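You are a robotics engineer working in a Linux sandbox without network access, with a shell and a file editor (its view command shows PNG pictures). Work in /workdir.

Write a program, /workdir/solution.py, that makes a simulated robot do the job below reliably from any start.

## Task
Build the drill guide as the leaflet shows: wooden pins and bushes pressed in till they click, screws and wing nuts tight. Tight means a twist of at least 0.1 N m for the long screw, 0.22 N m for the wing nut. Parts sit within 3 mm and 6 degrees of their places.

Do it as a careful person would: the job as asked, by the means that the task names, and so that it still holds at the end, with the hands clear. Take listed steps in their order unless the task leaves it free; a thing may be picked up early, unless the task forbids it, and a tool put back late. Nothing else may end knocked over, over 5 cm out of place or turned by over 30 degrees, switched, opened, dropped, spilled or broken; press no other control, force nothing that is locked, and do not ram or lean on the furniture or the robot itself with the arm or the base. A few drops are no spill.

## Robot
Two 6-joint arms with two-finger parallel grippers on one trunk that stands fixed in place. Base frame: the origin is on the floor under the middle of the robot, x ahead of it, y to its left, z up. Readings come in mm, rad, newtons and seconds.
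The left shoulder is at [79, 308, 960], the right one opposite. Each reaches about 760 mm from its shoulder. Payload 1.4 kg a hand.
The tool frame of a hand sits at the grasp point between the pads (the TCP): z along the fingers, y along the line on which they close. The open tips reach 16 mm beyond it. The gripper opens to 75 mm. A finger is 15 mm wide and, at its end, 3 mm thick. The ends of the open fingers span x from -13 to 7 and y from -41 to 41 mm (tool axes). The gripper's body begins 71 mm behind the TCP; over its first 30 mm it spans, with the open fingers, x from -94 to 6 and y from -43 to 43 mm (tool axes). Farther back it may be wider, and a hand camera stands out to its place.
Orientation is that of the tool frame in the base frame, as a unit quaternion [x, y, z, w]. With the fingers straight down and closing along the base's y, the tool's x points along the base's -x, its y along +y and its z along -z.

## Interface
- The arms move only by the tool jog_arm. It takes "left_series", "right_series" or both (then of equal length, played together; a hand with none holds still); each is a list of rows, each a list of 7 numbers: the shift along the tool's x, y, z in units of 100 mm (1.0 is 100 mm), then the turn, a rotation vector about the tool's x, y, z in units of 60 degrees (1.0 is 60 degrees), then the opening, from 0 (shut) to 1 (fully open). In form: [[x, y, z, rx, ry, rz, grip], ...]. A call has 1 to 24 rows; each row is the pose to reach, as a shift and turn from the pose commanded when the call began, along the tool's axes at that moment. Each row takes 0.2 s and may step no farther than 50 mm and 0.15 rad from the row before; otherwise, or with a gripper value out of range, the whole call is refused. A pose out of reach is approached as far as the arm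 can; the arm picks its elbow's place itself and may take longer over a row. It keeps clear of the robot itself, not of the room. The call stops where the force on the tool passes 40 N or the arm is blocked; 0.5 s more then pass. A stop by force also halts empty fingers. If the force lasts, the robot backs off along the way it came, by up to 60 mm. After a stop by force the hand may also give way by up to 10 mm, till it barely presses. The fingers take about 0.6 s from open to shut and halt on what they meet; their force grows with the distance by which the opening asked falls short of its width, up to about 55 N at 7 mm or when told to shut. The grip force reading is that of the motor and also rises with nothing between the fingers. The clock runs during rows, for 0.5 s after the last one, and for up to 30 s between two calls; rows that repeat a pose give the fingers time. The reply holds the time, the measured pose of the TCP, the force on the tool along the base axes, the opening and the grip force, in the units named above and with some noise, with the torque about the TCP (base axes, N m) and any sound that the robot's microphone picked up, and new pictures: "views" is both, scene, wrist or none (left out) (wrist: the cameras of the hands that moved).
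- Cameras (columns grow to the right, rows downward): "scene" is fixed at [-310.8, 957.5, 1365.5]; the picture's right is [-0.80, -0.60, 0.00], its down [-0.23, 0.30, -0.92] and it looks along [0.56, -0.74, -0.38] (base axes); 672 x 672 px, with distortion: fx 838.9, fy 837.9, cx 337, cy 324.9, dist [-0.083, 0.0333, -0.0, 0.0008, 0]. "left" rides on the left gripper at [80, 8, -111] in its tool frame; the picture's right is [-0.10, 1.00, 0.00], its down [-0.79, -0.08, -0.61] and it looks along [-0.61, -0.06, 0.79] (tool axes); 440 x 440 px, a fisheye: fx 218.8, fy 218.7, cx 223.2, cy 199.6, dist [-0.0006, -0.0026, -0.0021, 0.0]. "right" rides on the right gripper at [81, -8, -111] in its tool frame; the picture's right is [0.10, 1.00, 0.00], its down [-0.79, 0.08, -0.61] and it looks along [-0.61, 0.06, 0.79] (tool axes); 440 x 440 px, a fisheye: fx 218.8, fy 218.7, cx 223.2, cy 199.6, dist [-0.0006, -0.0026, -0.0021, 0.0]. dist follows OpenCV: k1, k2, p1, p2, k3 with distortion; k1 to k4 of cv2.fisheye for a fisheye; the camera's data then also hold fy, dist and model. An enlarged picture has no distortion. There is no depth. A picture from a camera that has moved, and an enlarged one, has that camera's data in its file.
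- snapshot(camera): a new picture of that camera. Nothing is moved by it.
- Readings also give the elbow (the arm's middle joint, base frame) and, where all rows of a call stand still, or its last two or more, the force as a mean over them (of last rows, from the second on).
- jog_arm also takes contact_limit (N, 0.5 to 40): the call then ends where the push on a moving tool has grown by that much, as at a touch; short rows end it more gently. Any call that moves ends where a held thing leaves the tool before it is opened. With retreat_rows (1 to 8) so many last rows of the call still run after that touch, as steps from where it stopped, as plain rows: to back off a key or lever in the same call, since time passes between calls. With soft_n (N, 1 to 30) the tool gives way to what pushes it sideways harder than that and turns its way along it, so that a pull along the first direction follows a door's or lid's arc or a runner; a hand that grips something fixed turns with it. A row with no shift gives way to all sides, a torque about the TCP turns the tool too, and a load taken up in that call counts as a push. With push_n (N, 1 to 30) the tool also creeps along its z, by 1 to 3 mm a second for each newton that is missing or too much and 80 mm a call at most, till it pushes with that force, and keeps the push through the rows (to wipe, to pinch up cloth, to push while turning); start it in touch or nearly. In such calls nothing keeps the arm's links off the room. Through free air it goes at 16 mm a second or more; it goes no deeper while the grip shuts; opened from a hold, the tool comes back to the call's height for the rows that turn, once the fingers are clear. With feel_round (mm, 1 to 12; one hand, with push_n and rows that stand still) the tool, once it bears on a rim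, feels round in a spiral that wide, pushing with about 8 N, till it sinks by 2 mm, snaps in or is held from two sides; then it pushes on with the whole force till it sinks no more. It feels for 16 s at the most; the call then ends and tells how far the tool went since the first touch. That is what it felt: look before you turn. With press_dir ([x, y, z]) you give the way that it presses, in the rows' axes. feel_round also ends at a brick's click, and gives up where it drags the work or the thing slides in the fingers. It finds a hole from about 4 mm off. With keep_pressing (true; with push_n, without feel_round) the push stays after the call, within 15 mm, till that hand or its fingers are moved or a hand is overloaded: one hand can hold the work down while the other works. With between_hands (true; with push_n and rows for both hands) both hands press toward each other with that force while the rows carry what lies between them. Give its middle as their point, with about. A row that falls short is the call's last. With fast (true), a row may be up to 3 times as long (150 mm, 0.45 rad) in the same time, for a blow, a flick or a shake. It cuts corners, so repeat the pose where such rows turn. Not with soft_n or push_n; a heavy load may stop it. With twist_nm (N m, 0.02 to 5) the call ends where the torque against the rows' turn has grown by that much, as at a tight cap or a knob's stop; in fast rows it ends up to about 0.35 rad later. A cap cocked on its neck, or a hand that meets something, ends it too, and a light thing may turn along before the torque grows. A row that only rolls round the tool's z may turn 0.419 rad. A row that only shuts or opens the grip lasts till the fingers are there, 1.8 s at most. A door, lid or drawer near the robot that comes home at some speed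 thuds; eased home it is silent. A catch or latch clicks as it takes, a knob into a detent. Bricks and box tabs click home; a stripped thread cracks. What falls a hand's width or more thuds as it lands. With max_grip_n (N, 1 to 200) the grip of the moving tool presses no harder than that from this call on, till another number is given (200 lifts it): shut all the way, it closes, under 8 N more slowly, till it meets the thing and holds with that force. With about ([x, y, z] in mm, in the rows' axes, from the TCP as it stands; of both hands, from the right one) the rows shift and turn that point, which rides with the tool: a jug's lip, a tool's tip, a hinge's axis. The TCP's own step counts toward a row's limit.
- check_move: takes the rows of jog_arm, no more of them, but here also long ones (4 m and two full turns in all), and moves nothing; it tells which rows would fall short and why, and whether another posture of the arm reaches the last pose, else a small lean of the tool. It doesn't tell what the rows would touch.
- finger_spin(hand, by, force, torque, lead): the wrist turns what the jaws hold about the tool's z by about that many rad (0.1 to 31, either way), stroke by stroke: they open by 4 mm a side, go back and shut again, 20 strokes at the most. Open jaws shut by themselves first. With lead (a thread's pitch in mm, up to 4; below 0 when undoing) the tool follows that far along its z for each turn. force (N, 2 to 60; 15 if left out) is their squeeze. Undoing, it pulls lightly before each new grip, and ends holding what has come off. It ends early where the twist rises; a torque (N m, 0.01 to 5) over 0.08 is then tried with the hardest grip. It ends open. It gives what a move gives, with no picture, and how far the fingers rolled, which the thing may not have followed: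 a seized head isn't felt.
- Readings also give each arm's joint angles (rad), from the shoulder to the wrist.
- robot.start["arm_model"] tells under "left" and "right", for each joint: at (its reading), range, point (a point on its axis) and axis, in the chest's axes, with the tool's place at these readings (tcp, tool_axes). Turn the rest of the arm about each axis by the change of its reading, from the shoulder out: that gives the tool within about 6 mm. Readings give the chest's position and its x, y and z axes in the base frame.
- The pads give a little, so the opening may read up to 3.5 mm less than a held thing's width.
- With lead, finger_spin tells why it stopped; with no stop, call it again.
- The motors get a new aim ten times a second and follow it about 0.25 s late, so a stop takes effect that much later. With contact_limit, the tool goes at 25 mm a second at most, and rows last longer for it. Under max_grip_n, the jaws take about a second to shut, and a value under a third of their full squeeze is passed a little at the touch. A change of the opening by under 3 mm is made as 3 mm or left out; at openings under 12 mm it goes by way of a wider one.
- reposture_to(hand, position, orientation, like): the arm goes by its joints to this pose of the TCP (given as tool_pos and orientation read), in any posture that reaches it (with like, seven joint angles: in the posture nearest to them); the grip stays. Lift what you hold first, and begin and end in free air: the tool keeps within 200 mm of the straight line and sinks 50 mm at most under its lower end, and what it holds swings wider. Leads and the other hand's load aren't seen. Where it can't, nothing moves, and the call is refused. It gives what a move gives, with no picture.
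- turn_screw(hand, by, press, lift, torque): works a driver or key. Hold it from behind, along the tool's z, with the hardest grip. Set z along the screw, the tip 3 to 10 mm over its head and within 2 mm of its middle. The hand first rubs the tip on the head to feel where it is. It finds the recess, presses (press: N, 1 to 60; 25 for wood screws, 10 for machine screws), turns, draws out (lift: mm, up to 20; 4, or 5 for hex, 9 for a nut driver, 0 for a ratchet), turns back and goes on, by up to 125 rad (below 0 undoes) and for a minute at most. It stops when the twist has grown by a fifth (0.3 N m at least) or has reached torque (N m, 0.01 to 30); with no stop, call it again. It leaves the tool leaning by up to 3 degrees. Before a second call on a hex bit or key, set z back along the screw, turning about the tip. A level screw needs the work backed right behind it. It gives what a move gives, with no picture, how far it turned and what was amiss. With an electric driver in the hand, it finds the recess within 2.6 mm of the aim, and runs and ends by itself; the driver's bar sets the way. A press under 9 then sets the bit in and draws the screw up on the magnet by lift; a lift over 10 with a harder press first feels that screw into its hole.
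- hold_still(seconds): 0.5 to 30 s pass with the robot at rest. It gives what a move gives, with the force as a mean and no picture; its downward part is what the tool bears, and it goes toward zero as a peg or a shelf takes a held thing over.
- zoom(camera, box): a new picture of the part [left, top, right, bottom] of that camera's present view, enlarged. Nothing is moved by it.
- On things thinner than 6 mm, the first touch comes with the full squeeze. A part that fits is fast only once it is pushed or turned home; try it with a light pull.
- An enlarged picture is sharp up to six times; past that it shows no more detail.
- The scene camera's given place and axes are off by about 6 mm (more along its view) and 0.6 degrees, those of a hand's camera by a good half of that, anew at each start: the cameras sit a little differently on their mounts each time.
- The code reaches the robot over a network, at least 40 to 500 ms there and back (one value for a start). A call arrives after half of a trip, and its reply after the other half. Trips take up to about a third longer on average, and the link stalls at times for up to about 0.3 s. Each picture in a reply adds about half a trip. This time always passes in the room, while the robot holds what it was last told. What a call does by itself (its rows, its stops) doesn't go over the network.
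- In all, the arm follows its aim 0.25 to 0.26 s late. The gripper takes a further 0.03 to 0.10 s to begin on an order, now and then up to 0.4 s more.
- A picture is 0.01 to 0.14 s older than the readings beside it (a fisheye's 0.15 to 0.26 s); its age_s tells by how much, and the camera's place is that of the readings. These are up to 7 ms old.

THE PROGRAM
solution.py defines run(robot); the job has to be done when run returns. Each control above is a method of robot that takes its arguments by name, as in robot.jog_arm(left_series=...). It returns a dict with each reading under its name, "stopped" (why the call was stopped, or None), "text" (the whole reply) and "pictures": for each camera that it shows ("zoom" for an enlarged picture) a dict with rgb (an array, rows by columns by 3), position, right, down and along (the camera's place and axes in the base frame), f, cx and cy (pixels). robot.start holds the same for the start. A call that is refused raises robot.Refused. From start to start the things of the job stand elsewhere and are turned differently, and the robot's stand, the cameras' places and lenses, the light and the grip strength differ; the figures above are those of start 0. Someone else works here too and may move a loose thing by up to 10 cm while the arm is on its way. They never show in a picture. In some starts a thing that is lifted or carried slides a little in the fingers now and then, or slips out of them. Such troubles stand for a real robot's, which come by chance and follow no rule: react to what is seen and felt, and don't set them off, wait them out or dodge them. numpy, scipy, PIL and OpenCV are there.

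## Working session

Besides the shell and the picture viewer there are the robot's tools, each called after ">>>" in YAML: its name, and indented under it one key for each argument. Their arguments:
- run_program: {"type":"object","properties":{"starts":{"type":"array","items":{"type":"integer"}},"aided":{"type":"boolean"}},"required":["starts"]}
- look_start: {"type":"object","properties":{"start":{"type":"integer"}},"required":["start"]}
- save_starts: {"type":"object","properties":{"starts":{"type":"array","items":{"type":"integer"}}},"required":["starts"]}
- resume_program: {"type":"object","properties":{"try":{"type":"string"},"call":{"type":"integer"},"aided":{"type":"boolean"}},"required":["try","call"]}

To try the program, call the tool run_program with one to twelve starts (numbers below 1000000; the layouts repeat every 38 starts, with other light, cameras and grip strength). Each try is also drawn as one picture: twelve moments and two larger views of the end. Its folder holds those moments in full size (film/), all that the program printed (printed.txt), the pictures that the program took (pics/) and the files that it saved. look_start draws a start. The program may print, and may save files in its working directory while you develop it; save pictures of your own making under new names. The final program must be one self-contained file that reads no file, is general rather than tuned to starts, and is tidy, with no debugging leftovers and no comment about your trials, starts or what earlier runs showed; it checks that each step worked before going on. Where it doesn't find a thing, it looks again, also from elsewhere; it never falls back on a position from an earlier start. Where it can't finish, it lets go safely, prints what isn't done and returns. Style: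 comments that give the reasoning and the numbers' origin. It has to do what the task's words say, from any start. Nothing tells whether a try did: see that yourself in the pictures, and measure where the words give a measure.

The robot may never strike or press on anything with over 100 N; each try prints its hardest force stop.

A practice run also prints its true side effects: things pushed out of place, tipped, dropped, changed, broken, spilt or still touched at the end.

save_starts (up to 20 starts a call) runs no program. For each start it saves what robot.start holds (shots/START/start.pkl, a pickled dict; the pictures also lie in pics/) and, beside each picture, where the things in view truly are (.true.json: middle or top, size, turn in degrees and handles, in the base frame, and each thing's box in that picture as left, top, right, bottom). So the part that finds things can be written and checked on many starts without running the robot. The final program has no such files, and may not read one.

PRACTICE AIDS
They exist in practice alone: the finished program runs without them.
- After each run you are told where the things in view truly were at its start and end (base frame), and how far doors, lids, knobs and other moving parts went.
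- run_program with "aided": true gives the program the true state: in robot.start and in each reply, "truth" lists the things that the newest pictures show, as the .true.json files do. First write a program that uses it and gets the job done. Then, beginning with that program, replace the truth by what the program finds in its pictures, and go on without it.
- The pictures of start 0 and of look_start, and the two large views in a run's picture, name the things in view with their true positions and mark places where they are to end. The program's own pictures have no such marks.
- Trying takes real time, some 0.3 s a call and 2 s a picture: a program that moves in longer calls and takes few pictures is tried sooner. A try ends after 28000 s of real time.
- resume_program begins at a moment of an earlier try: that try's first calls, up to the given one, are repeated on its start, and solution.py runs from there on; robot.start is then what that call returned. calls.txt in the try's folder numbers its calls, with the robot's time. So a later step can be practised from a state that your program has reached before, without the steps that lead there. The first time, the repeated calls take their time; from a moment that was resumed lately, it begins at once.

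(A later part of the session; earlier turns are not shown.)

```bash
cd /workdir && cat src/80_staging.py src/85_board.py; cat dev/rec.py dev/edit.py; cat dev/dry.py
```

```text
# ======================================================================================
# Getting a part into a hand that can build it in
# ======================================================================================

# Tilts (degrees) from which a part settles upright when it is let go: at most 60 % of what would tip it.
RIGHTS_ITSELF = {"wing nut": (0, -14, 14, -28, 28), "blue bush": (0, -7, 7), "red bush": (0, -7, 7)}


def free_spots(cell, thing):
    """Places for a small part on the mat or on the board's near strip, and how crowded or risky each is."""
    board = cell.board
    pieces = [place(other.pose, part) for other in cell.things if other is not thing for part in other.solid.parts
              if part is not board.solid.parts[0]] + FURNITURE + cell.lane
    on_mat = block(np.arange(MAT_X[0] + 45, 600, 25), np.arange(MAT_Y[0] + 60, MAT_Y[1] - 30, 25), (MAT,))
    on_board = place(board.pose, block((-38,), np.arange(-100, 101, 25), (21,)))
    rooms = read_plan(distance_plan(pieces + board.pieces), on_mat), read_plan(distance_plan(pieces), on_board)
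    points, room = np.vstack([on_mat, on_board]), np.concatenate(rooms) - thing.solid.radius
    brink = np.maximum(1 - (points[:, 0] - MAT_X[0]) / 100, 0)  # what rolls off the table is gone for good
    return points[room > 8], (2 * np.maximum(1 - room / 40, 0) ** 2 + 4 * brink ** 2)[room > 8]


def upright_stands(cell, thing, seat):
    """Places where a part may stand and wait, each costed by how easily it then gets to its seat."""
    points, crowding = free_spots(cell, thing)
    goal = seat.poses(cell)[:1, :3, 3]
    costs = crowding + np.min([ease(arm, points) + ease(arm, goal, fine_strain) for arm in cell.arms], 0)
    good = np.argsort(costs)[:60]
    poses, totals = [], []
    for tilt, yaw in itertools.product(RIGHTS_ITSELF.get(thing.kind, (0,)), range(0, 360, 30)):
        T = resting(cell, thing.kind, points[0], tilt, yaw, thing)
        poses += [shifted(T, point - points[0]) for point in points[good]]
        totals += list(costs[good] + abs(tilt) / 12)
    return Places(cell, thing, poses, totals, early=1.5 * (thing.kind == "wing nut"))


def lying_stands(cell, thing, places):
    """Places where a part may lie and wait, each costed by the grasp that then takes it to `places`.

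    Its heading matters: a block has to end square to the fence, and a part that is to end
    upright has to be taken with the hand leaning far over.
    """
    points, crowding = free_spots(cell, thing)
    shape = resting(cell, thing.kind, Z * TABLE, {"screw": 86, "stop block": 0}.get(thing.kind, 90), 0, thing)
    moves = np.array([flat_pose(*(point - Z * TABLE), yaw) for point in points for yaw in np.arange(24) * np.pi / 12])
    tools, parts, widths, costs = candidates(Thing(thing.kind, shape), (0,))
    usable = np.nonzero((costs < 0.7) & (lowest_of_hand(tools, widths) > TABLE + 0.3))[0]
    onward = []
    for arm in cell.arms:
        holds = [(i, inverse(tools[i]) @ parts[i]) for i in usable]
        holds.sort(key=lambda pair: costs[pair[0]] + places.bounds(arm, pair[1]).min())
        options = ((arm, i, costs[i] + places.best(arm, hold, widths[i] + 6)[0]) for i, hold in holds[:80])
        onward += itertools.islice((option for option in options if np.isfinite(option[2])), 8)
    if not onward:
        return None
    totals = np.array([np.where(places.obstacles.under_body(moves @ tools[i]), cost + strain(arm, moves @ tools[i]), np.inf)
                       for arm, i, cost in onward]) + np.repeat(crowding, 24)
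    fetching = np.min([ease(arm, points) + ease(arm, thing.middle[None]) for arm in cell.arms], 0)
    good = np.argsort(totals.min(0) + np.repeat(fetching, 24))[:500]

    def later(n):
        k = good[n // 2]
        arm, i, _ = onward[totals[:, k].argmin()]
        return cramp(places.obstacles, arm, moves[k] @ tools[i], widths[i] + 10)

    # Rolled over it lies the same, but can be put there from another hold.
    poses = [moves[k] @ shape @ flat_pose(0, 0, 0, roll) for k in good for roll in (0, np.pi)]
    return Places(cell, thing, poses, np.repeat(totals.min(0)[good], 2), later=later)


def stands_aside(cell, thing, lying, early=2):
    """Places for a part that is only to be out of the way: upright if that can be, else as in the pose `lying`."""
    points, crowding = free_spots(cell, thing)
    costs = crowding + np.min([ease(arm, points) + ease(arm, thing.middle[None]) for arm in cell.arms], 0)
    good, poses, totals = np.argsort(costs)[:25], [], []
    upright = [] if thing.kind in ("pin", "screw") else [(np.eye(4), 0)]
    for (T, cost), spin in itertools.product(upright + [(lying, 3)], SPINS[::2]):
        T = let_down(cell, thing.kind, pose(points[0], spin[:3, :3] @ T[:3, :3]) @ pose(-thing.solid.middle), thing)
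        poses += [shifted(T, point - points[0]) for point in points[good]]
        totals += list(costs[good] + cost)
    return Places(cell, thing, poses, totals, early=early)


def set_aside(cell, arm):
    """Puts the held part down wherever its hold allows, if need be from a few mm up. A slab goes back to where it lay."""
    thing, target = arm.held, None
    thing.pose = arm.pose() @ arm.hold
    for early in (2, 8):
        if target is None and thing.kind not in SLABS:
            target = stands_aside(cell, thing, arm.taken_from, early).best(arm, arm.hold, arm.width() + 6)[1]
    put_down(cell, arm, arm.taken_from if target is None else target, arm.width() + 10)


def move_to(cell, thing, places):
    """Takes a part and puts it down in one of the places. False where no hand can do that."""
    for _ in range(6):
        grasp = choose_grasp(cell, thing, places) or choose_grasp(cell, thing, places, SKEWS)
        if grasp is None:
            return False
        if take(cell, thing, grasp):
            put_down(cell, grasp.arm, places.best(grasp.arm, grasp.hold, grasp.width + 6)[1], grasp.width + 10)
            thing.failures = 0
            if not look_at(cell, grasp.arm, thing):
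                raise Lost(thing, "does not lie as it was put down")
            return True
    raise Trouble(f"the {thing.kind} could not be taken")


def free_up(cell, thing):
    """For a part that cannot be got any farther: moves it as it lies, or else a neighbour that hems it in."""
    room = distance_plan(thing.pieces)
    near = sorted((other for other in cell.loose() if read_plan(room, other.middle) < 70), key=lambda other: read_plan(room, other.middle))
    for other in near:
        if move_to(cell, other, stands_aside(cell, other, other.pose)):
            break


def plan(cell, thing, seat, moves, skews=(0,)):
    """The next move of a part: a grasp, its places, and whether they are the seat. None if there is none.

    moves: how often it has been put down already. Each time makes another one less welcome.
    """
    options, bother = [], 2.5 + 3 * moves - 2 * thing.failures

    def consider(places, extra, last=False):
        grasp = places and choose_grasp(cell, thing, places, skews)
        if grasp:
            options.append((grasp.cost + extra, grasp, places, last))

    def wanting(level):
        return not options or min(option[0] for option in options) > level

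    places = seat.places(cell, thing)
    consider(places, 0, last=True)
    if thing.kind not in SLABS + ("screw", "stop block") and wanting(bother):
        places = upright_stands(cell, thing, seat)
        consider(places, bother)
        bother += 2.5
    if thing.kind not in SLABS + ("washer",) and wanting(bother + 5):
        consider(lying_stands(cell, thing, places), bother)
    note("plan", thing.kind, thing.middle, round(tilt_of(thing.pose)), [(round(float(o[0]), 1), o[1].arm.name[0], round(lean_of(o[1].pose)), o[3]) for o in options])
    return min(options, key=lambda option: option[0])[1:] if options else None


def deliver(cell, thing, seat):
    """Brings a part, by as many moves as it takes, into the fingers that will set it in.

    Returns that arm, and the pose in which it can best set the part in.
    """
    moves = 0
    for _ in range(12):
        step = plan(cell, thing, seat, moves) or plan(cell, thing, seat, moves, SKEWS)
        if step is None:
            free_up(cell, thing)
            step = plan(cell, thing, seat, moves)
        if step is None:
            thing.failures += 1
            raise Trouble(f"no hand gets the {thing.kind} at {thing.middle.round()} to its seat")
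        grasp, places, last = step
        if take(cell, thing, grasp):
            arm = grasp.arm
            target = places.best(arm, arm.hold, grasp.width + 6)[1] if last else None
            if target is None:
                target = places.best(arm, grasp.hold, grasp.width + 6)[1]
            if last:
                return arm, target
            put_down(cell, arm, target, grasp.width + 12)
            moves, thing.failures = moves + 1, 0
    raise Trouble(f"the {thing.kind} could not be taken")



# ======================================================================================
# Drawing the board into reach
# ======================================================================================

STUDS = np.array([(0, 155, 38), (0, -155, 38)], float)  # where the pads take them, in the board's frame
FINGER_ROOM = 16.0  # mm beside a slab: for a finger, its play and the error of putting down


def beyond_reach(cell, T):
    """By how much (mm) the worst seat is beyond easy reach with the board at T.

    Up to 515 mm from its foot an arm leans its hand by under 15 degrees; to turn it by half a
    turn there, as a nut needs, it has to be nearer.
    """
    seats = place(T, [seat.local[:3, 3] for seat in SEATS])
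    distances = np.min([np.hypot(*(seats - arm.base())[:, :2].T) for arm in cell.arms], 0)
    return (distances - [480 if seat.kind == "wing nut" else 515 for seat in SEATS]).max()


def work_place(cell):
    """Where the board is to stand: no nearer than it has to be, and by a way clear of racks and washers."""
    room, board = distance_plan(FURNITURE + [lathe((36, z), x=x, y=y) for x, y, z in WASHER_PLACES]), cell.board

    def clear(T):
        return all(read_plan(room, place(blend(board.pose, T, share), board.solid.skin)).min() > 12 for share in (1, 0.75, 0.5))

    poses = [flat_pose(x, y, MAT) for x in range(395, 580, 5) for y in range(-180, -30, 5)]
    return min(filter(clear, poses), default=board.pose,
               key=lambda T: max(beyond_reach(cell, T), 0) + 0.1 * gap(T, board.pose)[0])


def towed(T, stud, point):
    """The board's pose once a stud is drawn to a point: the other end follows like a trailer's axle."""
    for hitch in np.linspace(place(T, stud), point, 12):
        T = flat_pose(0, 0, MAT, heading((hitch - place(T, stud * (1, -1, 1))) * np.sign(stud[1])) - np.pi / 2)
        T = shifted(T, (hitch - place(T, stud)) * (1, 1, 0))
    return T


def free_pull(cell, stud, goal):
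    """The shift by which a stud can be drawn towards its place before the board is askew or near something."""
    board, riders = cell.board, cell.on_board()
    room = np.minimum(distance_plan([piece for thing in cell.things if thing not in riders for piece in thing.pieces]),
                      distance_plan(FURNITURE) + FINGER_ROOM - 6)
    least = min(read_plan(room, place(board.pose, board.solid.skin)).min() - 1, FINGER_ROOM)
    most = max(abs(heading(board.pose[:3, 0])), np.radians(9))
    start, shift = place(board.pose, stud), np.zeros(3)
    for point in np.linspace(start, place(goal, stud), 50):
        T = towed(board.pose, stud, point)
        if abs(heading(T[:3, 0])) > most + 0.001 or read_plan(room, place(T, board.solid.skin)).min() < least:
            break
        shift = (point - start) * (1, 1, 0)
    return shift


def pull(cell, stud, shift):
    """Draws the board along by one of its studs."""
    board, pad = cell.board, 10 * Z
    start = place(board.pose, stud)
    arm, T = reach_for(cell, start, pad, 22, onward=shift)
    cell.travel(arm, shifted(T, 30 * Z), 22)
    if not look_at(cell, arm, board):
        raise Lost(board, "is not where it was seen")
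    there = shifted(T, place(board.pose, stud) - start)
    arm.follow(arm.line(there, 5))
    arm.trim(there, 1.5, 3)
    if 4 < arm.grip(0) < 10:
        # The aim is a little high: the board's end had better hang in the fingers than be pressed on the mat.
        end = shifted(T, shift + 2 * Z)
        if not arm.follow(arm.line(end, 6)):
            arm.trim(end, 2.5, 6, 2)
        note("pulled", shift, (arm.pose() - end)[:3, 3], arm.width(), arm.read("contact_force"))
        arm.follow([shifted(arm.pose(), Z * min(T[2, 3] - arm.pose()[2, 3], 0))])
        cell.move(board, towed(board.pose, stud, place(arm.pose(), pad)))
    let_go(cell, arm, 26)
    if not look_at(cell, arm, board):
        raise Lost(board, "has not followed the hand")


def clear_away(cell, corners):
    """Takes the small parts off a stretch of the mat."""
    room = distance_plan([corners])
    for thing in cell.loose():
        on_mat = np.vstack(thing.pieces)[:, 2].min() < MAT + 5
        if on_mat and read_plan(room, np.vstack(thing.pieces)).min() < FINGER_ROOM + 2:
            move_to(cell, thing, stands_aside(cell, thing, thing.pose))


def front_place(cell, slab, y):
    """The free place for a slab that is nearest the mat's front edge, if that gains 10 mm; else None."""
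    others = [piece for other in cell.things if other.kind in SLABS and other is not slab for piece in other.pieces]
    room, half = distance_plan(others + FURNITURE), slab.solid.high[0]
    for x in np.arange(MAT_X[0] - 5 + half, slab.pieces[0][:, 0].max() - half - 10, 2):
        if read_plan(room, place(flat_pose(x, y, MAT), slab.solid.skin)).min() > FINGER_ROOM:
            return flat_pose(x, y, MAT)
    return None


def make_way(cell, goal):
    """Moves the plate or the fence out of the board's way. False where neither can give more room.

    The plate fits on the board, before the pins and best between the studs; the fence does not.
    """
    slabs = [slab for kind in ("plate", "fence") for slab in cell.all(kind) if slab not in cell.on_board()]
    options = [(slab, cell.board.pose @ pose((-39, y, 21))) for slab in slabs if slab.kind == "plate" for y in (0, -80, 80)]
    options += [(slab, front_place(cell, slab, goal[1, 3])) for slab in slabs]
    for slab, T in options:
        if T is not None and slab_in_reach(cell, T):
            clear_away(cell, place(T, slab.solid.corners))
            if move_to(cell, slab, Places(cell, slab, flips(slab.kind, T))):
                return True
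    return False


def slab_in_reach(cell, T):
    """A slab is gripped across, so the hand cannot lean forward to reach it: 510 mm ahead is the limit."""
    return T[0, 3] - np.mean([arm.base()[0] for arm in cell.arms]) < 510


def bring_board(cell):
    """Draws the board to where the hands can work on it, or as far as the fence lying before it needs.

    While the fence's seat is in reach, fence and plate are left lying: built in, they are out of the way.
    """
    board, goal = cell.board, work_place(cell)
    if beyond_reach(cell, board.pose) < max(beyond_reach(cell, goal), 0) + 20:
        return
    way = np.vstack([place(T, board.solid.corners) for T in (board.pose, goal)])
    cell.lane = [np.vstack([way, place(goal, board.solid.corners) * (0, 1, 1) + X * MAT_X[0]])]
    for _ in range(24):
        if np.linalg.norm(place(board.pose, STUDS) - place(goal, STUDS), axis=1).max() < 14:
            break
        clear_away(cell, np.vstack([place(T, board.solid.corners) for T in (board.pose, goal)]))
        stud, shift = max(((stud, free_pull(cell, stud, goal)) for stud in STUDS), key=lambda pair: np.linalg.norm(pair[1]))
        if np.linalg.norm(shift) > 7:
            pull(cell, stud, shift)
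        elif slab_in_reach(cell, board.pose @ pose((65, 0, 0))) or not make_way(cell, goal):
            break
    cell.lane = []


"""dev-only proxy: counts calls, keeps truth, saves state"""
import pickle,os,sys,time
import numpy as np
class Rec:
    def __init__(s,robot,n0=0):
        s.r=robot; s.start=robot.start; s.Refused=robot.Refused; s.n=n0; s.time=0; s.truth=list(robot.start.get('truth') or []); s.log=open('log.txt','a')
    def __getattr__(s,name):
        if name.startswith('__'): raise AttributeError(name)
        f=getattr(s.r,name)
        def call(**kw):
            r=f(**kw); s.n+=1; s.time=r.get('time') or s.time
            if r.get('truth'): s.truth+=r['truth']; s.last_truth=r['truth']
            h='left' if 'left_series' in kw or kw.get('hand')=='left' or kw.get('camera')=='left' else 'right'
            if name not in('snapshot','zoom'):
                opt={k:v for k,v in kw.items() if 'series' not in k}; rows=kw.get(h+'_series',[])
                extra={k:v for k,v in r.items() if not k.startswith(('left_','right_','chest')) and k not in('text','pictures','time','truth') and v is not None}
                s.log.write(f"{s.n} {name} {h[0]} n={len(rows)} {np.round(np.array(rows[-1])*[100,100,100,60,60,60,75],1).tolist() if rows else ''} {opt} -> t={r.get('time')} p={r.get(h+'_tool_pos')} F={r.get(h+'_contact_force')} T={r.get(h+'_ft_torque')} w={r.get(h+'_gripper_width')}/{r.get(h+'_grasp_force')} {extra}\n")
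            else: s.log.write(f"{s.n} {name} {h[0]}\n")
            s.log.flush(); return r
        return call
    def __getstate__(s): return {'n':s.n}
    def __setstate__(s,d): s.__dict__.update(d)
def save(obj,name): pickle.dump(obj,open(name,'wb'))
def cut(f,a,b,new):
    f='/workdir/src/'+f; s=open(f).read(); i=s.index(a); j=s.index(b,i) if b else len(s); open(f,'w').write(s[:i]+new+s[j:])
def sub(f,a,b):
    f='/workdir/src/'+f; s=open(f).read(); assert s.count(a)==1,(f,a,s.count(a)); open(f,'w').write(s.replace(a,b))
"""offline dry run of the planner with ideal moves"""
import sys; sys.path.insert(0,'/workdir/dev')
from ex import *
def fake(cell):
    for a in cell.arms: a.here=cell.home(a); a.opening=75
    Arm.pose=lambda a:a.here
    Arm.width=lambda a:a.opening if not a.held else a.span
    def follow(a,poses,**k): a.here=poses[-1]
    Arm.follow=follow
    main.look_at=lambda *a:True
    def take(cell,thing,g):
        a=g.arm; a.opening=g.opening; cell.travel(a,shifted(g.pose,HOVER*Z)); a.held,a.hold,a.span,a.taken_from=thing,g.hold,g.width,thing.pose; a.opening=0; a.here=shifted(g.pose,28*Z); return True
    def put_down(cell,a,target,opening):
        t=a.held; cell.travel(a,shifted(target@inverse(a.hold),10*Z)); a.held=None; a.opening=opening; a.here=shifted(a.here,12*Z)
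        print('    move',t.kind,t.middle.round(),round(tilt_of(t.pose)),'->',place(target,t.solid.middle).round(),round(tilt_of(target)),a.name[0]); t.pose=target
        if t.kind in RIGHTS_ITSELF and 0.1<tilt_of(t.pose)<35: t.pose=let_down(cell,t.kind,swung(t.pose,t.pose[:3,3],unit(np.cross(t.pose[:3,2],Z))*np.radians(tilt_of(t.pose))),t)
    def pull(cell,stud,shift):
        b=cell.board; start=place(b.pose,stud); a,T=reach_for(cell,start,10*Z,22,onward=shift); a.opening=22; cell.travel(a,shifted(T,30*Z))
        cell.move(b,towed(b.pose,stud,start+shift)); a.here=shifted(T,shift+22*Z)
        print('    pull',stud[1],shift.round(),a.name[0],round(lean_of(T)),'slack %.2f'%a.slack(T),'->',b.pose[:2,3].round(),round(np.degrees(heading(b.pose[:3,0]))))
    main.take,main.put_down,main.pull=take,put_down,pull
if __name__=='__main__':
  full=sys.argv[1]=='full'; STATE['quiet']=() if full else ('plan',)
  for s in sys.argv[2:]:
    cell=unpickle(f'/workdir/runs/014_start{s}/found3.pk')['cell']; fake(cell); t0=time.time()
    print('START',s,'feet',cell.left.base().round(),'excess %.0f'%beyond_reach(cell,cell.board.pose),'goal',work_place(cell)[:2,3],'%.0f'%beyond_reach(cell,work_place(cell)))
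    try:
        for i,seat in enumerate(SEATS):
            if i in (0,4): bring_board(cell); print('  board',cell.board.pose[:2,3].round(),'excess %.0f'%beyond_reach(cell,cell.board.pose),'%.0fs'%(time.time()-t0))
            if not full and i>=4: break
            t=next_part(cell,seat)
            if full or i in(2,3):
                a,target=deliver(cell,t,seat); cell.travel(a,shifted(target@inverse(a.hold),(seat.travel+14)*Z)); a.held=None; a.opening=a.span+12
            else: target=seat.poses(cell)[0]
            t.pose,t.seat=target,seat
            if full and seat.kind=='wing nut': print('    stroke',len(stroke_for(cell,t,place(target,5*Z),48,180,np.array([-1.0,0,17]))[1])*STEP)
            if full and seat.kind=='screw': print('    stroke',len(stroke_for(cell,t,place(target,38*Z),20,160)[1])*STEP)
        print('  OK %.0fs'%(time.time()-t0))
    except Trouble as e: print('  TROUBLE',e)
```

```bash
cd /workdir && cat dev/notes.sh dev/calls.sh; grep -h "NOTE.*stroke" runs/072_start0/log.txt | head -40; grep -ho "'stopped': [^}]*" runs/072_start*/log.txt | sed 's/[0-9.]\+/N/g' | cut -c1-150 | sort | uniq -c | sort -rn
```

```text
#!/bin/bash
# notes.sh RUN FROM TO [exclude-regex]: the notes between two call numbers
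grep NOTE /workdir/runs/$1/log.txt | sed 's/  NOTE //; s/np.float64//g; s/  */ /g; s/\[ /[/g; s/ \]/]/g' | awk -v a=$2 -v b=$3 '{n=substr($1,2)+0; if(n>=a&&n<=b)print}' | grep -Ev "^\[[0-9]+\] (${4:-lower|push }|stock)" | cut -c1-${W:-170}
#!/bin/bash
# calls.sh RUN FROM TO
grep -v NOTE /workdir/runs/$1/log.txt | awk -v a=$2 -v b=$3 '$1>=a&&$1<=b' | sed "s/jog_arm //; s/ {} / /; s/ T=\[[^]]*\]//; s/, / /g; s/{}//; s/-0.0/0/g; s/\.0\b//g" | cut -c1-${W:-150}
  NOTE [738] stroke 0 9.60 21 [ 0.2 -1.8 -0.6] -2.60 False
  NOTE [743] stroke 157.50 9.30 21 [ 1.1 -2.8 -0.1] 0.00 False
  NOTE [748] stroke 315.00 9.30 21 [ 0.9 -2.5 -0.5] 0.60 False
  NOTE [753] stroke 472.50 9.60 21 [ 1.1 -2.8 -0.6] -0.20 False
  NOTE [759] stroke 630.00 9.30 21 [ 1.9 -3.4 -0.6] -2.10 False
  NOTE [763] stroke 787.50 9.30 21 [ 1.4 -2.8  0. ] 0.90 False
  NOTE [768] stroke 945.00 9.60 21 [ 0.7 -2.1 -0.6] -2.70 False
  NOTE [773] stroke 1102.50 9.30 21 [ 1.8 -3.1 -0. ] -0.40 False
  NOTE [777] stroke 1260.00 9.30 21 [ 1.2 -3.   0.1] 1.30 False
  NOTE [781] stroke 1417.50 9.60 21 [ 2.6 -4.1 -0.4] 0.10 False
  NOTE [785] stroke 1575.00 9.00 21 [ 1.3 -3.1  0.4] 0.20 False
  NOTE [790] stroke 1732.50 9.60 14 [7.  1.8 4.6] 1.10 True
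  NOTE [795] stroke 1837.50 9.30 21 [-1.5 -1.3  0.3] -0.20 False
  NOTE [800] stroke 1995.00 9.30 7 [-0.9  0.2  0.4] 0.10 True
  NOTE [806] stroke 2047.50 9.00 1 [-1.8  0.4  1.4] -4.50 True
  NOTE [812] stroke 2055.00 9.00 1 [-1.8 -0.2  0.4] -0.40 True
  NOTE [960] stroke 0 9.30 21 [ 0.5 -0.8 -0. ] -1.00 False
  NOTE [964] stroke 157.50 9.60 21 [-1.   0.5 -0.2] 0.50 False
  NOTE [968] stroke 315.00 9.60 21 [-1.3  0.5 -0.3] -0.40 False
  NOTE [972] stroke 472.50 9.60 21 [-1.1  0.4 -0.3] -0.40 False
  NOTE [976] stroke 630.00 9.30 21 [-0.5  0.4 -0.2] 1.20 False
  NOTE [980] stroke 787.50 9.60 21 [-0.3  1.1 -0.1] 4.40 False
  NOTE [984] stroke 945.00 9.30 21 [-0.2  1.   0.1] 1.00 False
  NOTE [988] stroke 1102.50 9.60 21 [ 0.1 -0.3 -0.3] 1.10 False
  NOTE [992] stroke 1260.00 9.30 21 [ 0.4 -0.6  0.1] 2.10 False
  NOTE [996] stroke 1417.50 9.60 21 [-0.3  0.6 -0. ] 0.00 False
  NOTE [1000] stroke 1575.00 9.60 21 [-0.3  0.   0.1] 0.20 False
  NOTE [1004] stroke 1732.50 9.30 21 [-0.2 -0.  -0.3] -0.30 False
  NOTE [1008] stroke 1890.00 9.00 21 [-0.6  0.   0.3] 2.40 False
  NOTE [1013] stroke 2047.50 9.00 16 [-2.6 -0.   0.3] 0.00 True
  NOTE [1019] stroke 2167.50 9.00 0 [-0.1  0.1  0.3] 0.30 True
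  NOTE [1025] stroke 2167.50 9.00 0 [-0.1 -0.6  0.1] -2.80 True
  NOTE [2290] stroke 5.54 0.58 22.23 13.90 179.29 [0.4 0.8 0.4] -0.20 0.11 0.04 13.60
  NOTE [2301] stroke 4.45 0.78 0.00 13.60 179.28 [-0.1 -1.4  0.5] 1.40 0.11 0.02 13.60
  NOTE [2312] stroke 3.87 0.79 0.00 13.90 179.44 [-1.  -1.6 -0.5] -1.50 0.09 0.03 13.60
  NOTE [2323] stroke 2.86 0.79 0.00 13.60 179.60 [-0.4 -1.   0.2] -1.80 0.06 0.10 13.60
  NOTE [2334] stroke 2.02 0.79 0.00 13.90 179.69 [-0.6 -1.9 -0.4] 1.30 0.04 0.10 13.90
  NOTE [2345] stroke 1.79 0.79 0.00 13.60 179.62 [-0.2 -0.6 -1.5] 0.00 0.06 0.10 13.60
  NOTE [2357] stroke 1.03 0.77 0.00 13.60 179.28 [-0.3 -1.4 -0.6] 1.10 0.11 0.06 13.60
  NOTE [2369] stroke 0.51 0.76 0.00 13.60 179.62 [-0.2 -0.9 -1.7] -0.40 0.06 0.04 13.60
     16 'stopped': 'stopped in row N (right hand): the torque grew by the amount asked; the commanded pose is now the measured one', "right joints allow a tur
      4 'stopped': 'stopped in row N (right hand): the held thing left the tool; the commanded pose is now the measured one', "right joints allow a turn about
      4 'stopped': 'stopped in row N (left hand): the torque grew by the amount asked; the commanded pose is now the measured one', "left joints allow a turn 
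      4 'stopped': 'stopped in row N (left hand): the held thing left the tool; the commanded pose is now the measured one', "left joints allow a turn about t
      2 'stopped': 'stopped in row N (right hand): the force on the tool passed its limit at N N (the readings are from after the stop); the commanded pose is
```

```bash
cd /workdir && cat src/10_geometry.py | sed -n 1,140p
```

```text
"""Builds the drill guide of the leaflet with two soft arms and their hand cameras."""
import copy
import functools
import itertools

import cv2
import numpy as np
from scipy.ndimage import binary_fill_holes, map_coordinates, median_filter
from scipy.optimize import least_squares
from scipy.spatial import ConvexHull
from scipy.spatial.transform import Rotation

# ======================================================================================
# Poses: 4 x 4 matrices in mm
# ======================================================================================

X, Y, Z = np.eye(3)


class Trouble(Exception):
    """A step did not work out; the text says what was seen or felt."""


class Lost(Trouble):
    """A part is not where it is thought to be."""

    def __init__(self, thing, how):
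        super().__init__(f"the {thing.kind} {how}")
        thing.lost = True


def note(*what):  # DEV
    pass  # DEV


def unit(v):
    return v / np.maximum(np.linalg.norm(v, axis=-1, keepdims=True), 1e-12)


def turn(vector):
    return cv2.Rodrigues(np.array(vector, float))[0]


def turn_vector(axes):
    return Rotation.from_matrix(axes[:3, :3]).as_rotvec()


def pose(position=(0, 0, 0), axes=np.eye(3)):
    T = np.eye(4)
    T[:3, :3], T[:3, 3] = axes, position
    return T


def flat_pose(x, y, z, yaw=0.0):
    return pose((x, y, z), turn(Z * yaw))


def inverse(T):
    """A true inverse: with the transpose, rounding errors would triple at each update of a pose."""
    return np.linalg.inv(T)


def place(T, points):
    return np.asarray(points, float) @ T[:3, :3].T + T[:3, 3]


def shifted(T, shift):
    return pose(T[:3, 3] + shift, T[:3, :3])


def swung(T, centre, vector):
    """T turned by a rotation vector about a point."""
    R = turn(vector)
    return pose(centre + R @ (T[:3, 3] - centre), R @ T[:3, :3])


def blend(A, B, share):
    rotation = turn(turn_vector(A[:3, :3].T @ B[:3, :3]) * share)
    return pose(A[:3, 3] + share * (B[:3, 3] - A[:3, 3]), A[:3, :3] @ rotation)


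def gap(A, B):
    """Distance in mm and angle in rad between two poses."""
    cosine = (np.trace(A[:3, :3].T @ B[:3, :3]) - 1) / 2
    return np.linalg.norm(A[:3, 3] - B[:3, 3]), np.arccos(np.clip(cosine, -1, 1))


def heading(v):
    return np.arctan2(v[1], v[0])


def hand_axes(yaw, lean):
    """Tool axes with the fingers down, leant away from the camera, then turned (degrees)."""
    return turn(Z * np.radians(yaw)) @ turn(-Y * np.radians(lean)) @ np.diag([-1.0, 1.0, -1.0])


# ======================================================================================
# Solids: unions of convex pieces, with the edges that a camera would see
# ======================================================================================

def circle(radius, z, x=0.0, y=0.0, count=32):
    a = np.arange(count) * 2 * np.pi / count
    return np.c_[x + radius * np.cos(a), y + radius * np.sin(a), np.full(count, float(z))]


def lathe(*profile, x=0.0, y=0.0):
    """Corners of a turned piece, from (diameter, height) pairs."""
    return np.vstack([circle(diameter / 2, z, x, y) for diameter, z in profile])


def block(xs, ys, zs):
    return np.array(list(itertools.product(xs, ys, zs)), float)


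def faces_of(corners):
    return np.unique(ConvexHull(corners).equations.round(6), axis=0)


def skin(corners, spacing):
    """Points spread over the surface of a convex piece."""
    points = []
    for a, b, c in corners[ConvexHull(corners).simplices]:
        count = int(np.ceil(max(np.linalg.norm([b - a, c - a, c - b], axis=1)) / (spacing / 2)))
        points += [a + (b - a) * i / count + (c - a) * j / count
                   for i in range(count + 1) for j in range(count + 1 - i)]
    points = np.vstack([corners, points])
    return np.vstack([corners, points[np.unique((points / spacing).round(), axis=0, return_index=True)[1]]])


def screened(points, eye, pieces, slack=0.15):
    """Which points a convex piece (given by its faces) hides from the eye."""
    hidden = np.zeros(len(points), bool)
    for faces in pieces:
        start = points @ faces[:, :3].T + faces[:, 3] + slack
        rate = (eye - points) @ faces[:, :3].T
        crossing = -start / np.where(abs(rate) < 1e-9, 1e-9, rate)
        enter = np.where(rate < 0, crossing, 0).max(1, initial=0)
        leave = np.where(rate >= 0, crossing, 1).min(1, initial=1)
        hidden |= enter < leave
    return hidden
```

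```bash
cd /workdir && dev/notes.sh 072_start4 1860 2130 | cut -c1-150 | head -60; ls runs/072_start4 | grep -v jpg | head -40; ls runs/072_start4/pics | wc -l
```

```text
[1862] hop [1.5 0.1 -0.6] -0.06
[1864] in hand stop block 0.59 [0. 0. 0.] [-0. 0. 0.1] #326
[1864] work stop block 0.90 [0.4 -0.2 0.] -0.35 #327
[1869] hop [-0.7 -0.3 -10.3] 9.13
[1872] pushed [-1. -0.1 -10.6] 9.01 #328
[1874] wiggled [-1. -0.4 -10.7] 8.76 #329
[1874] TROUBLE the stop block does not go in
[1876] in hand stop block 0.86 [2. 0.3 -1.4] [0. -1. 0.5] #330
[1883] plan stop block [563.4 -355.8 755.] 10 [(0.6, 'r', 15, True)]
[1885] look stop block 0.29 [9.6 6.8 -3.] 0.00 #331
[1885] TROUBLE the stop block is not where it was seen
[1897] look stop block 0.66 [0. -0. -0.] 0.00 #332
[1897] plan stop block [559.5 -43.1 773.] 0 [(1.0, 'r', 21, True)]
[1902] look stop block 0.76 [-0.4 1.1 0.] 0.00 #333
[1910] grip 35.00 36 [0.1 0.9 0.1] [0.7 -0.9 1.]
[1915] in hand stop block 0.90 [1.7 -0.1 -1.] [-0.3 1. 0.1] #334
[1915] work stop block 0.42 [-6.5 6.7 0.] 0.11 #335
[1924] felt -10.72 2.20
[1926] in hand stop block 0.17 [-0. -0.3 -0.1] [-0.3 0.4 -0.4] #336
[1926] TROUBLE the stop block does not sit in the fingers as it was taken
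[1951] look stop block 0.90 [0.2 1.4 -0.] 0.00 #337
[1951] plan stop block [550.7 -401.4 752.] 0 [(0.3, 'r', 15, True)]
[1953] look stop block 0.85 [-0.6 0.2 0.] 0.00 #338
[1965] grip 35.20 36 [-0.9 -1.3 -2.3] [0.7 1.8 0.4]
[1969] in hand stop block 0.79 [0.8 0.1 -1.5] [-0. 1.3 0.2] #339
[1969] work stop block 0.48 [-5.4 3.4 0.] 0.51 #340
[1979] felt -2.16 3.00
[1981] in hand stop block 0.57 [0.6 -0.1 0.1] [-0.6 -1. -1.1] #341
[1981] work stop block 0.36 [0.9 -2. 0.] 1.53 #342
[1988] hop [0.9 0.4 -0.9] 0.01
[1990] in hand stop block 0.52 [0.2 -0. 0.] [-0.4 -0.2 -0.2] #343
[1990] work stop block 0.40 [-0.4 -0.8 0.] 0.58 #344
[1995] hop [0.9 -0.7 -1.2] 0.56
[1997] in hand stop block 0.53 [-0.1 -0.1 -0.] [0. 0.1 0.1] #345
[1997] work stop block 0.37 [-0.6 -0.1 0.] 0.48 #346
[2002] hop [1. -0.3 -1.] 0.27
[2004] in hand stop block 0.54 [0. -0.1 0.] [-0.2 -0.1 -0.3] #347
[2004] work stop block 0.34 [2. 0.6 0.] -0.31 #348
[2008] hop [0.8 -0.3 -1.] 0.37
[2010] in hand stop block 0.53 [-0. -0.1 -0.] [-0.1 -0. -0.3] #349
[2010] work stop block 0.40 [-1. 0.1 0.] 0.28 #350
[2015] hop [1.1 0.2 -1.] 0.30
[2017] in hand stop block 0.52 [0. 0.2 0.] [0.2 -0.1 0.2] #351
[2017] work stop block 0.39 [-0.6 0.8 0.] 0.72 #352
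[2022] hop [0.5 1.1 -1.4] 0.31
[2025] in hand stop block 0.78 [-2.7 -0.2 2.1] [0.8 0.9 1.6] #353
[2025] work stop block 0.45 [1.4 -2.5 0.] 0.64 #354
[2029] felt -1.79 2.70
[2031] in hand stop block 0.56 [-0.6 -0. -0.] [-0.6 0.9 -0.6] #355
[2031] work stop block 0.34 [2.5 -0.3 0.] 1.04 #356
[2036] hop [1.5 0.2 -0.6] -0.08
[2038] in hand stop block 0.55 [-0. -0.1 -0.] [-0.2 0. -0.2] #357
[2038] work stop block 0.33 [2.2 -0.5 0.] -0.01 #358
[2045] hop [0.7 0.4 -1.1] 0.05
[2047] in hand stop block 0.54 [0. 0. 0.] [-0.1 -0.1 0.] #359
[2047] work stop block 0.33 [1.1 -0.1 0.] 0.41 #360
[2053] hop [1.2 0.2 -1.4] 0.56
[2055] in hand stop block 0.53 [0. -0. -0.] [-0.1 0.1 -0.1] #361
[2055] work stop block 0.33 [0.2 0.2 0.] 0.45 #362
[2061] hop [0.5 0.2 -0.8] 0.10
calls.txt
film
film.png
log.txt
pics
printed.txt
s-1.pk
s0.pk
s1.pk
s10.pk
s11.pk
s12.pk
s13.pk
s2.pk
s3.pk
s4.pk
s5.pk
s6.pk
s7.pk
s8.pk
s9.pk
solution.py
740
```

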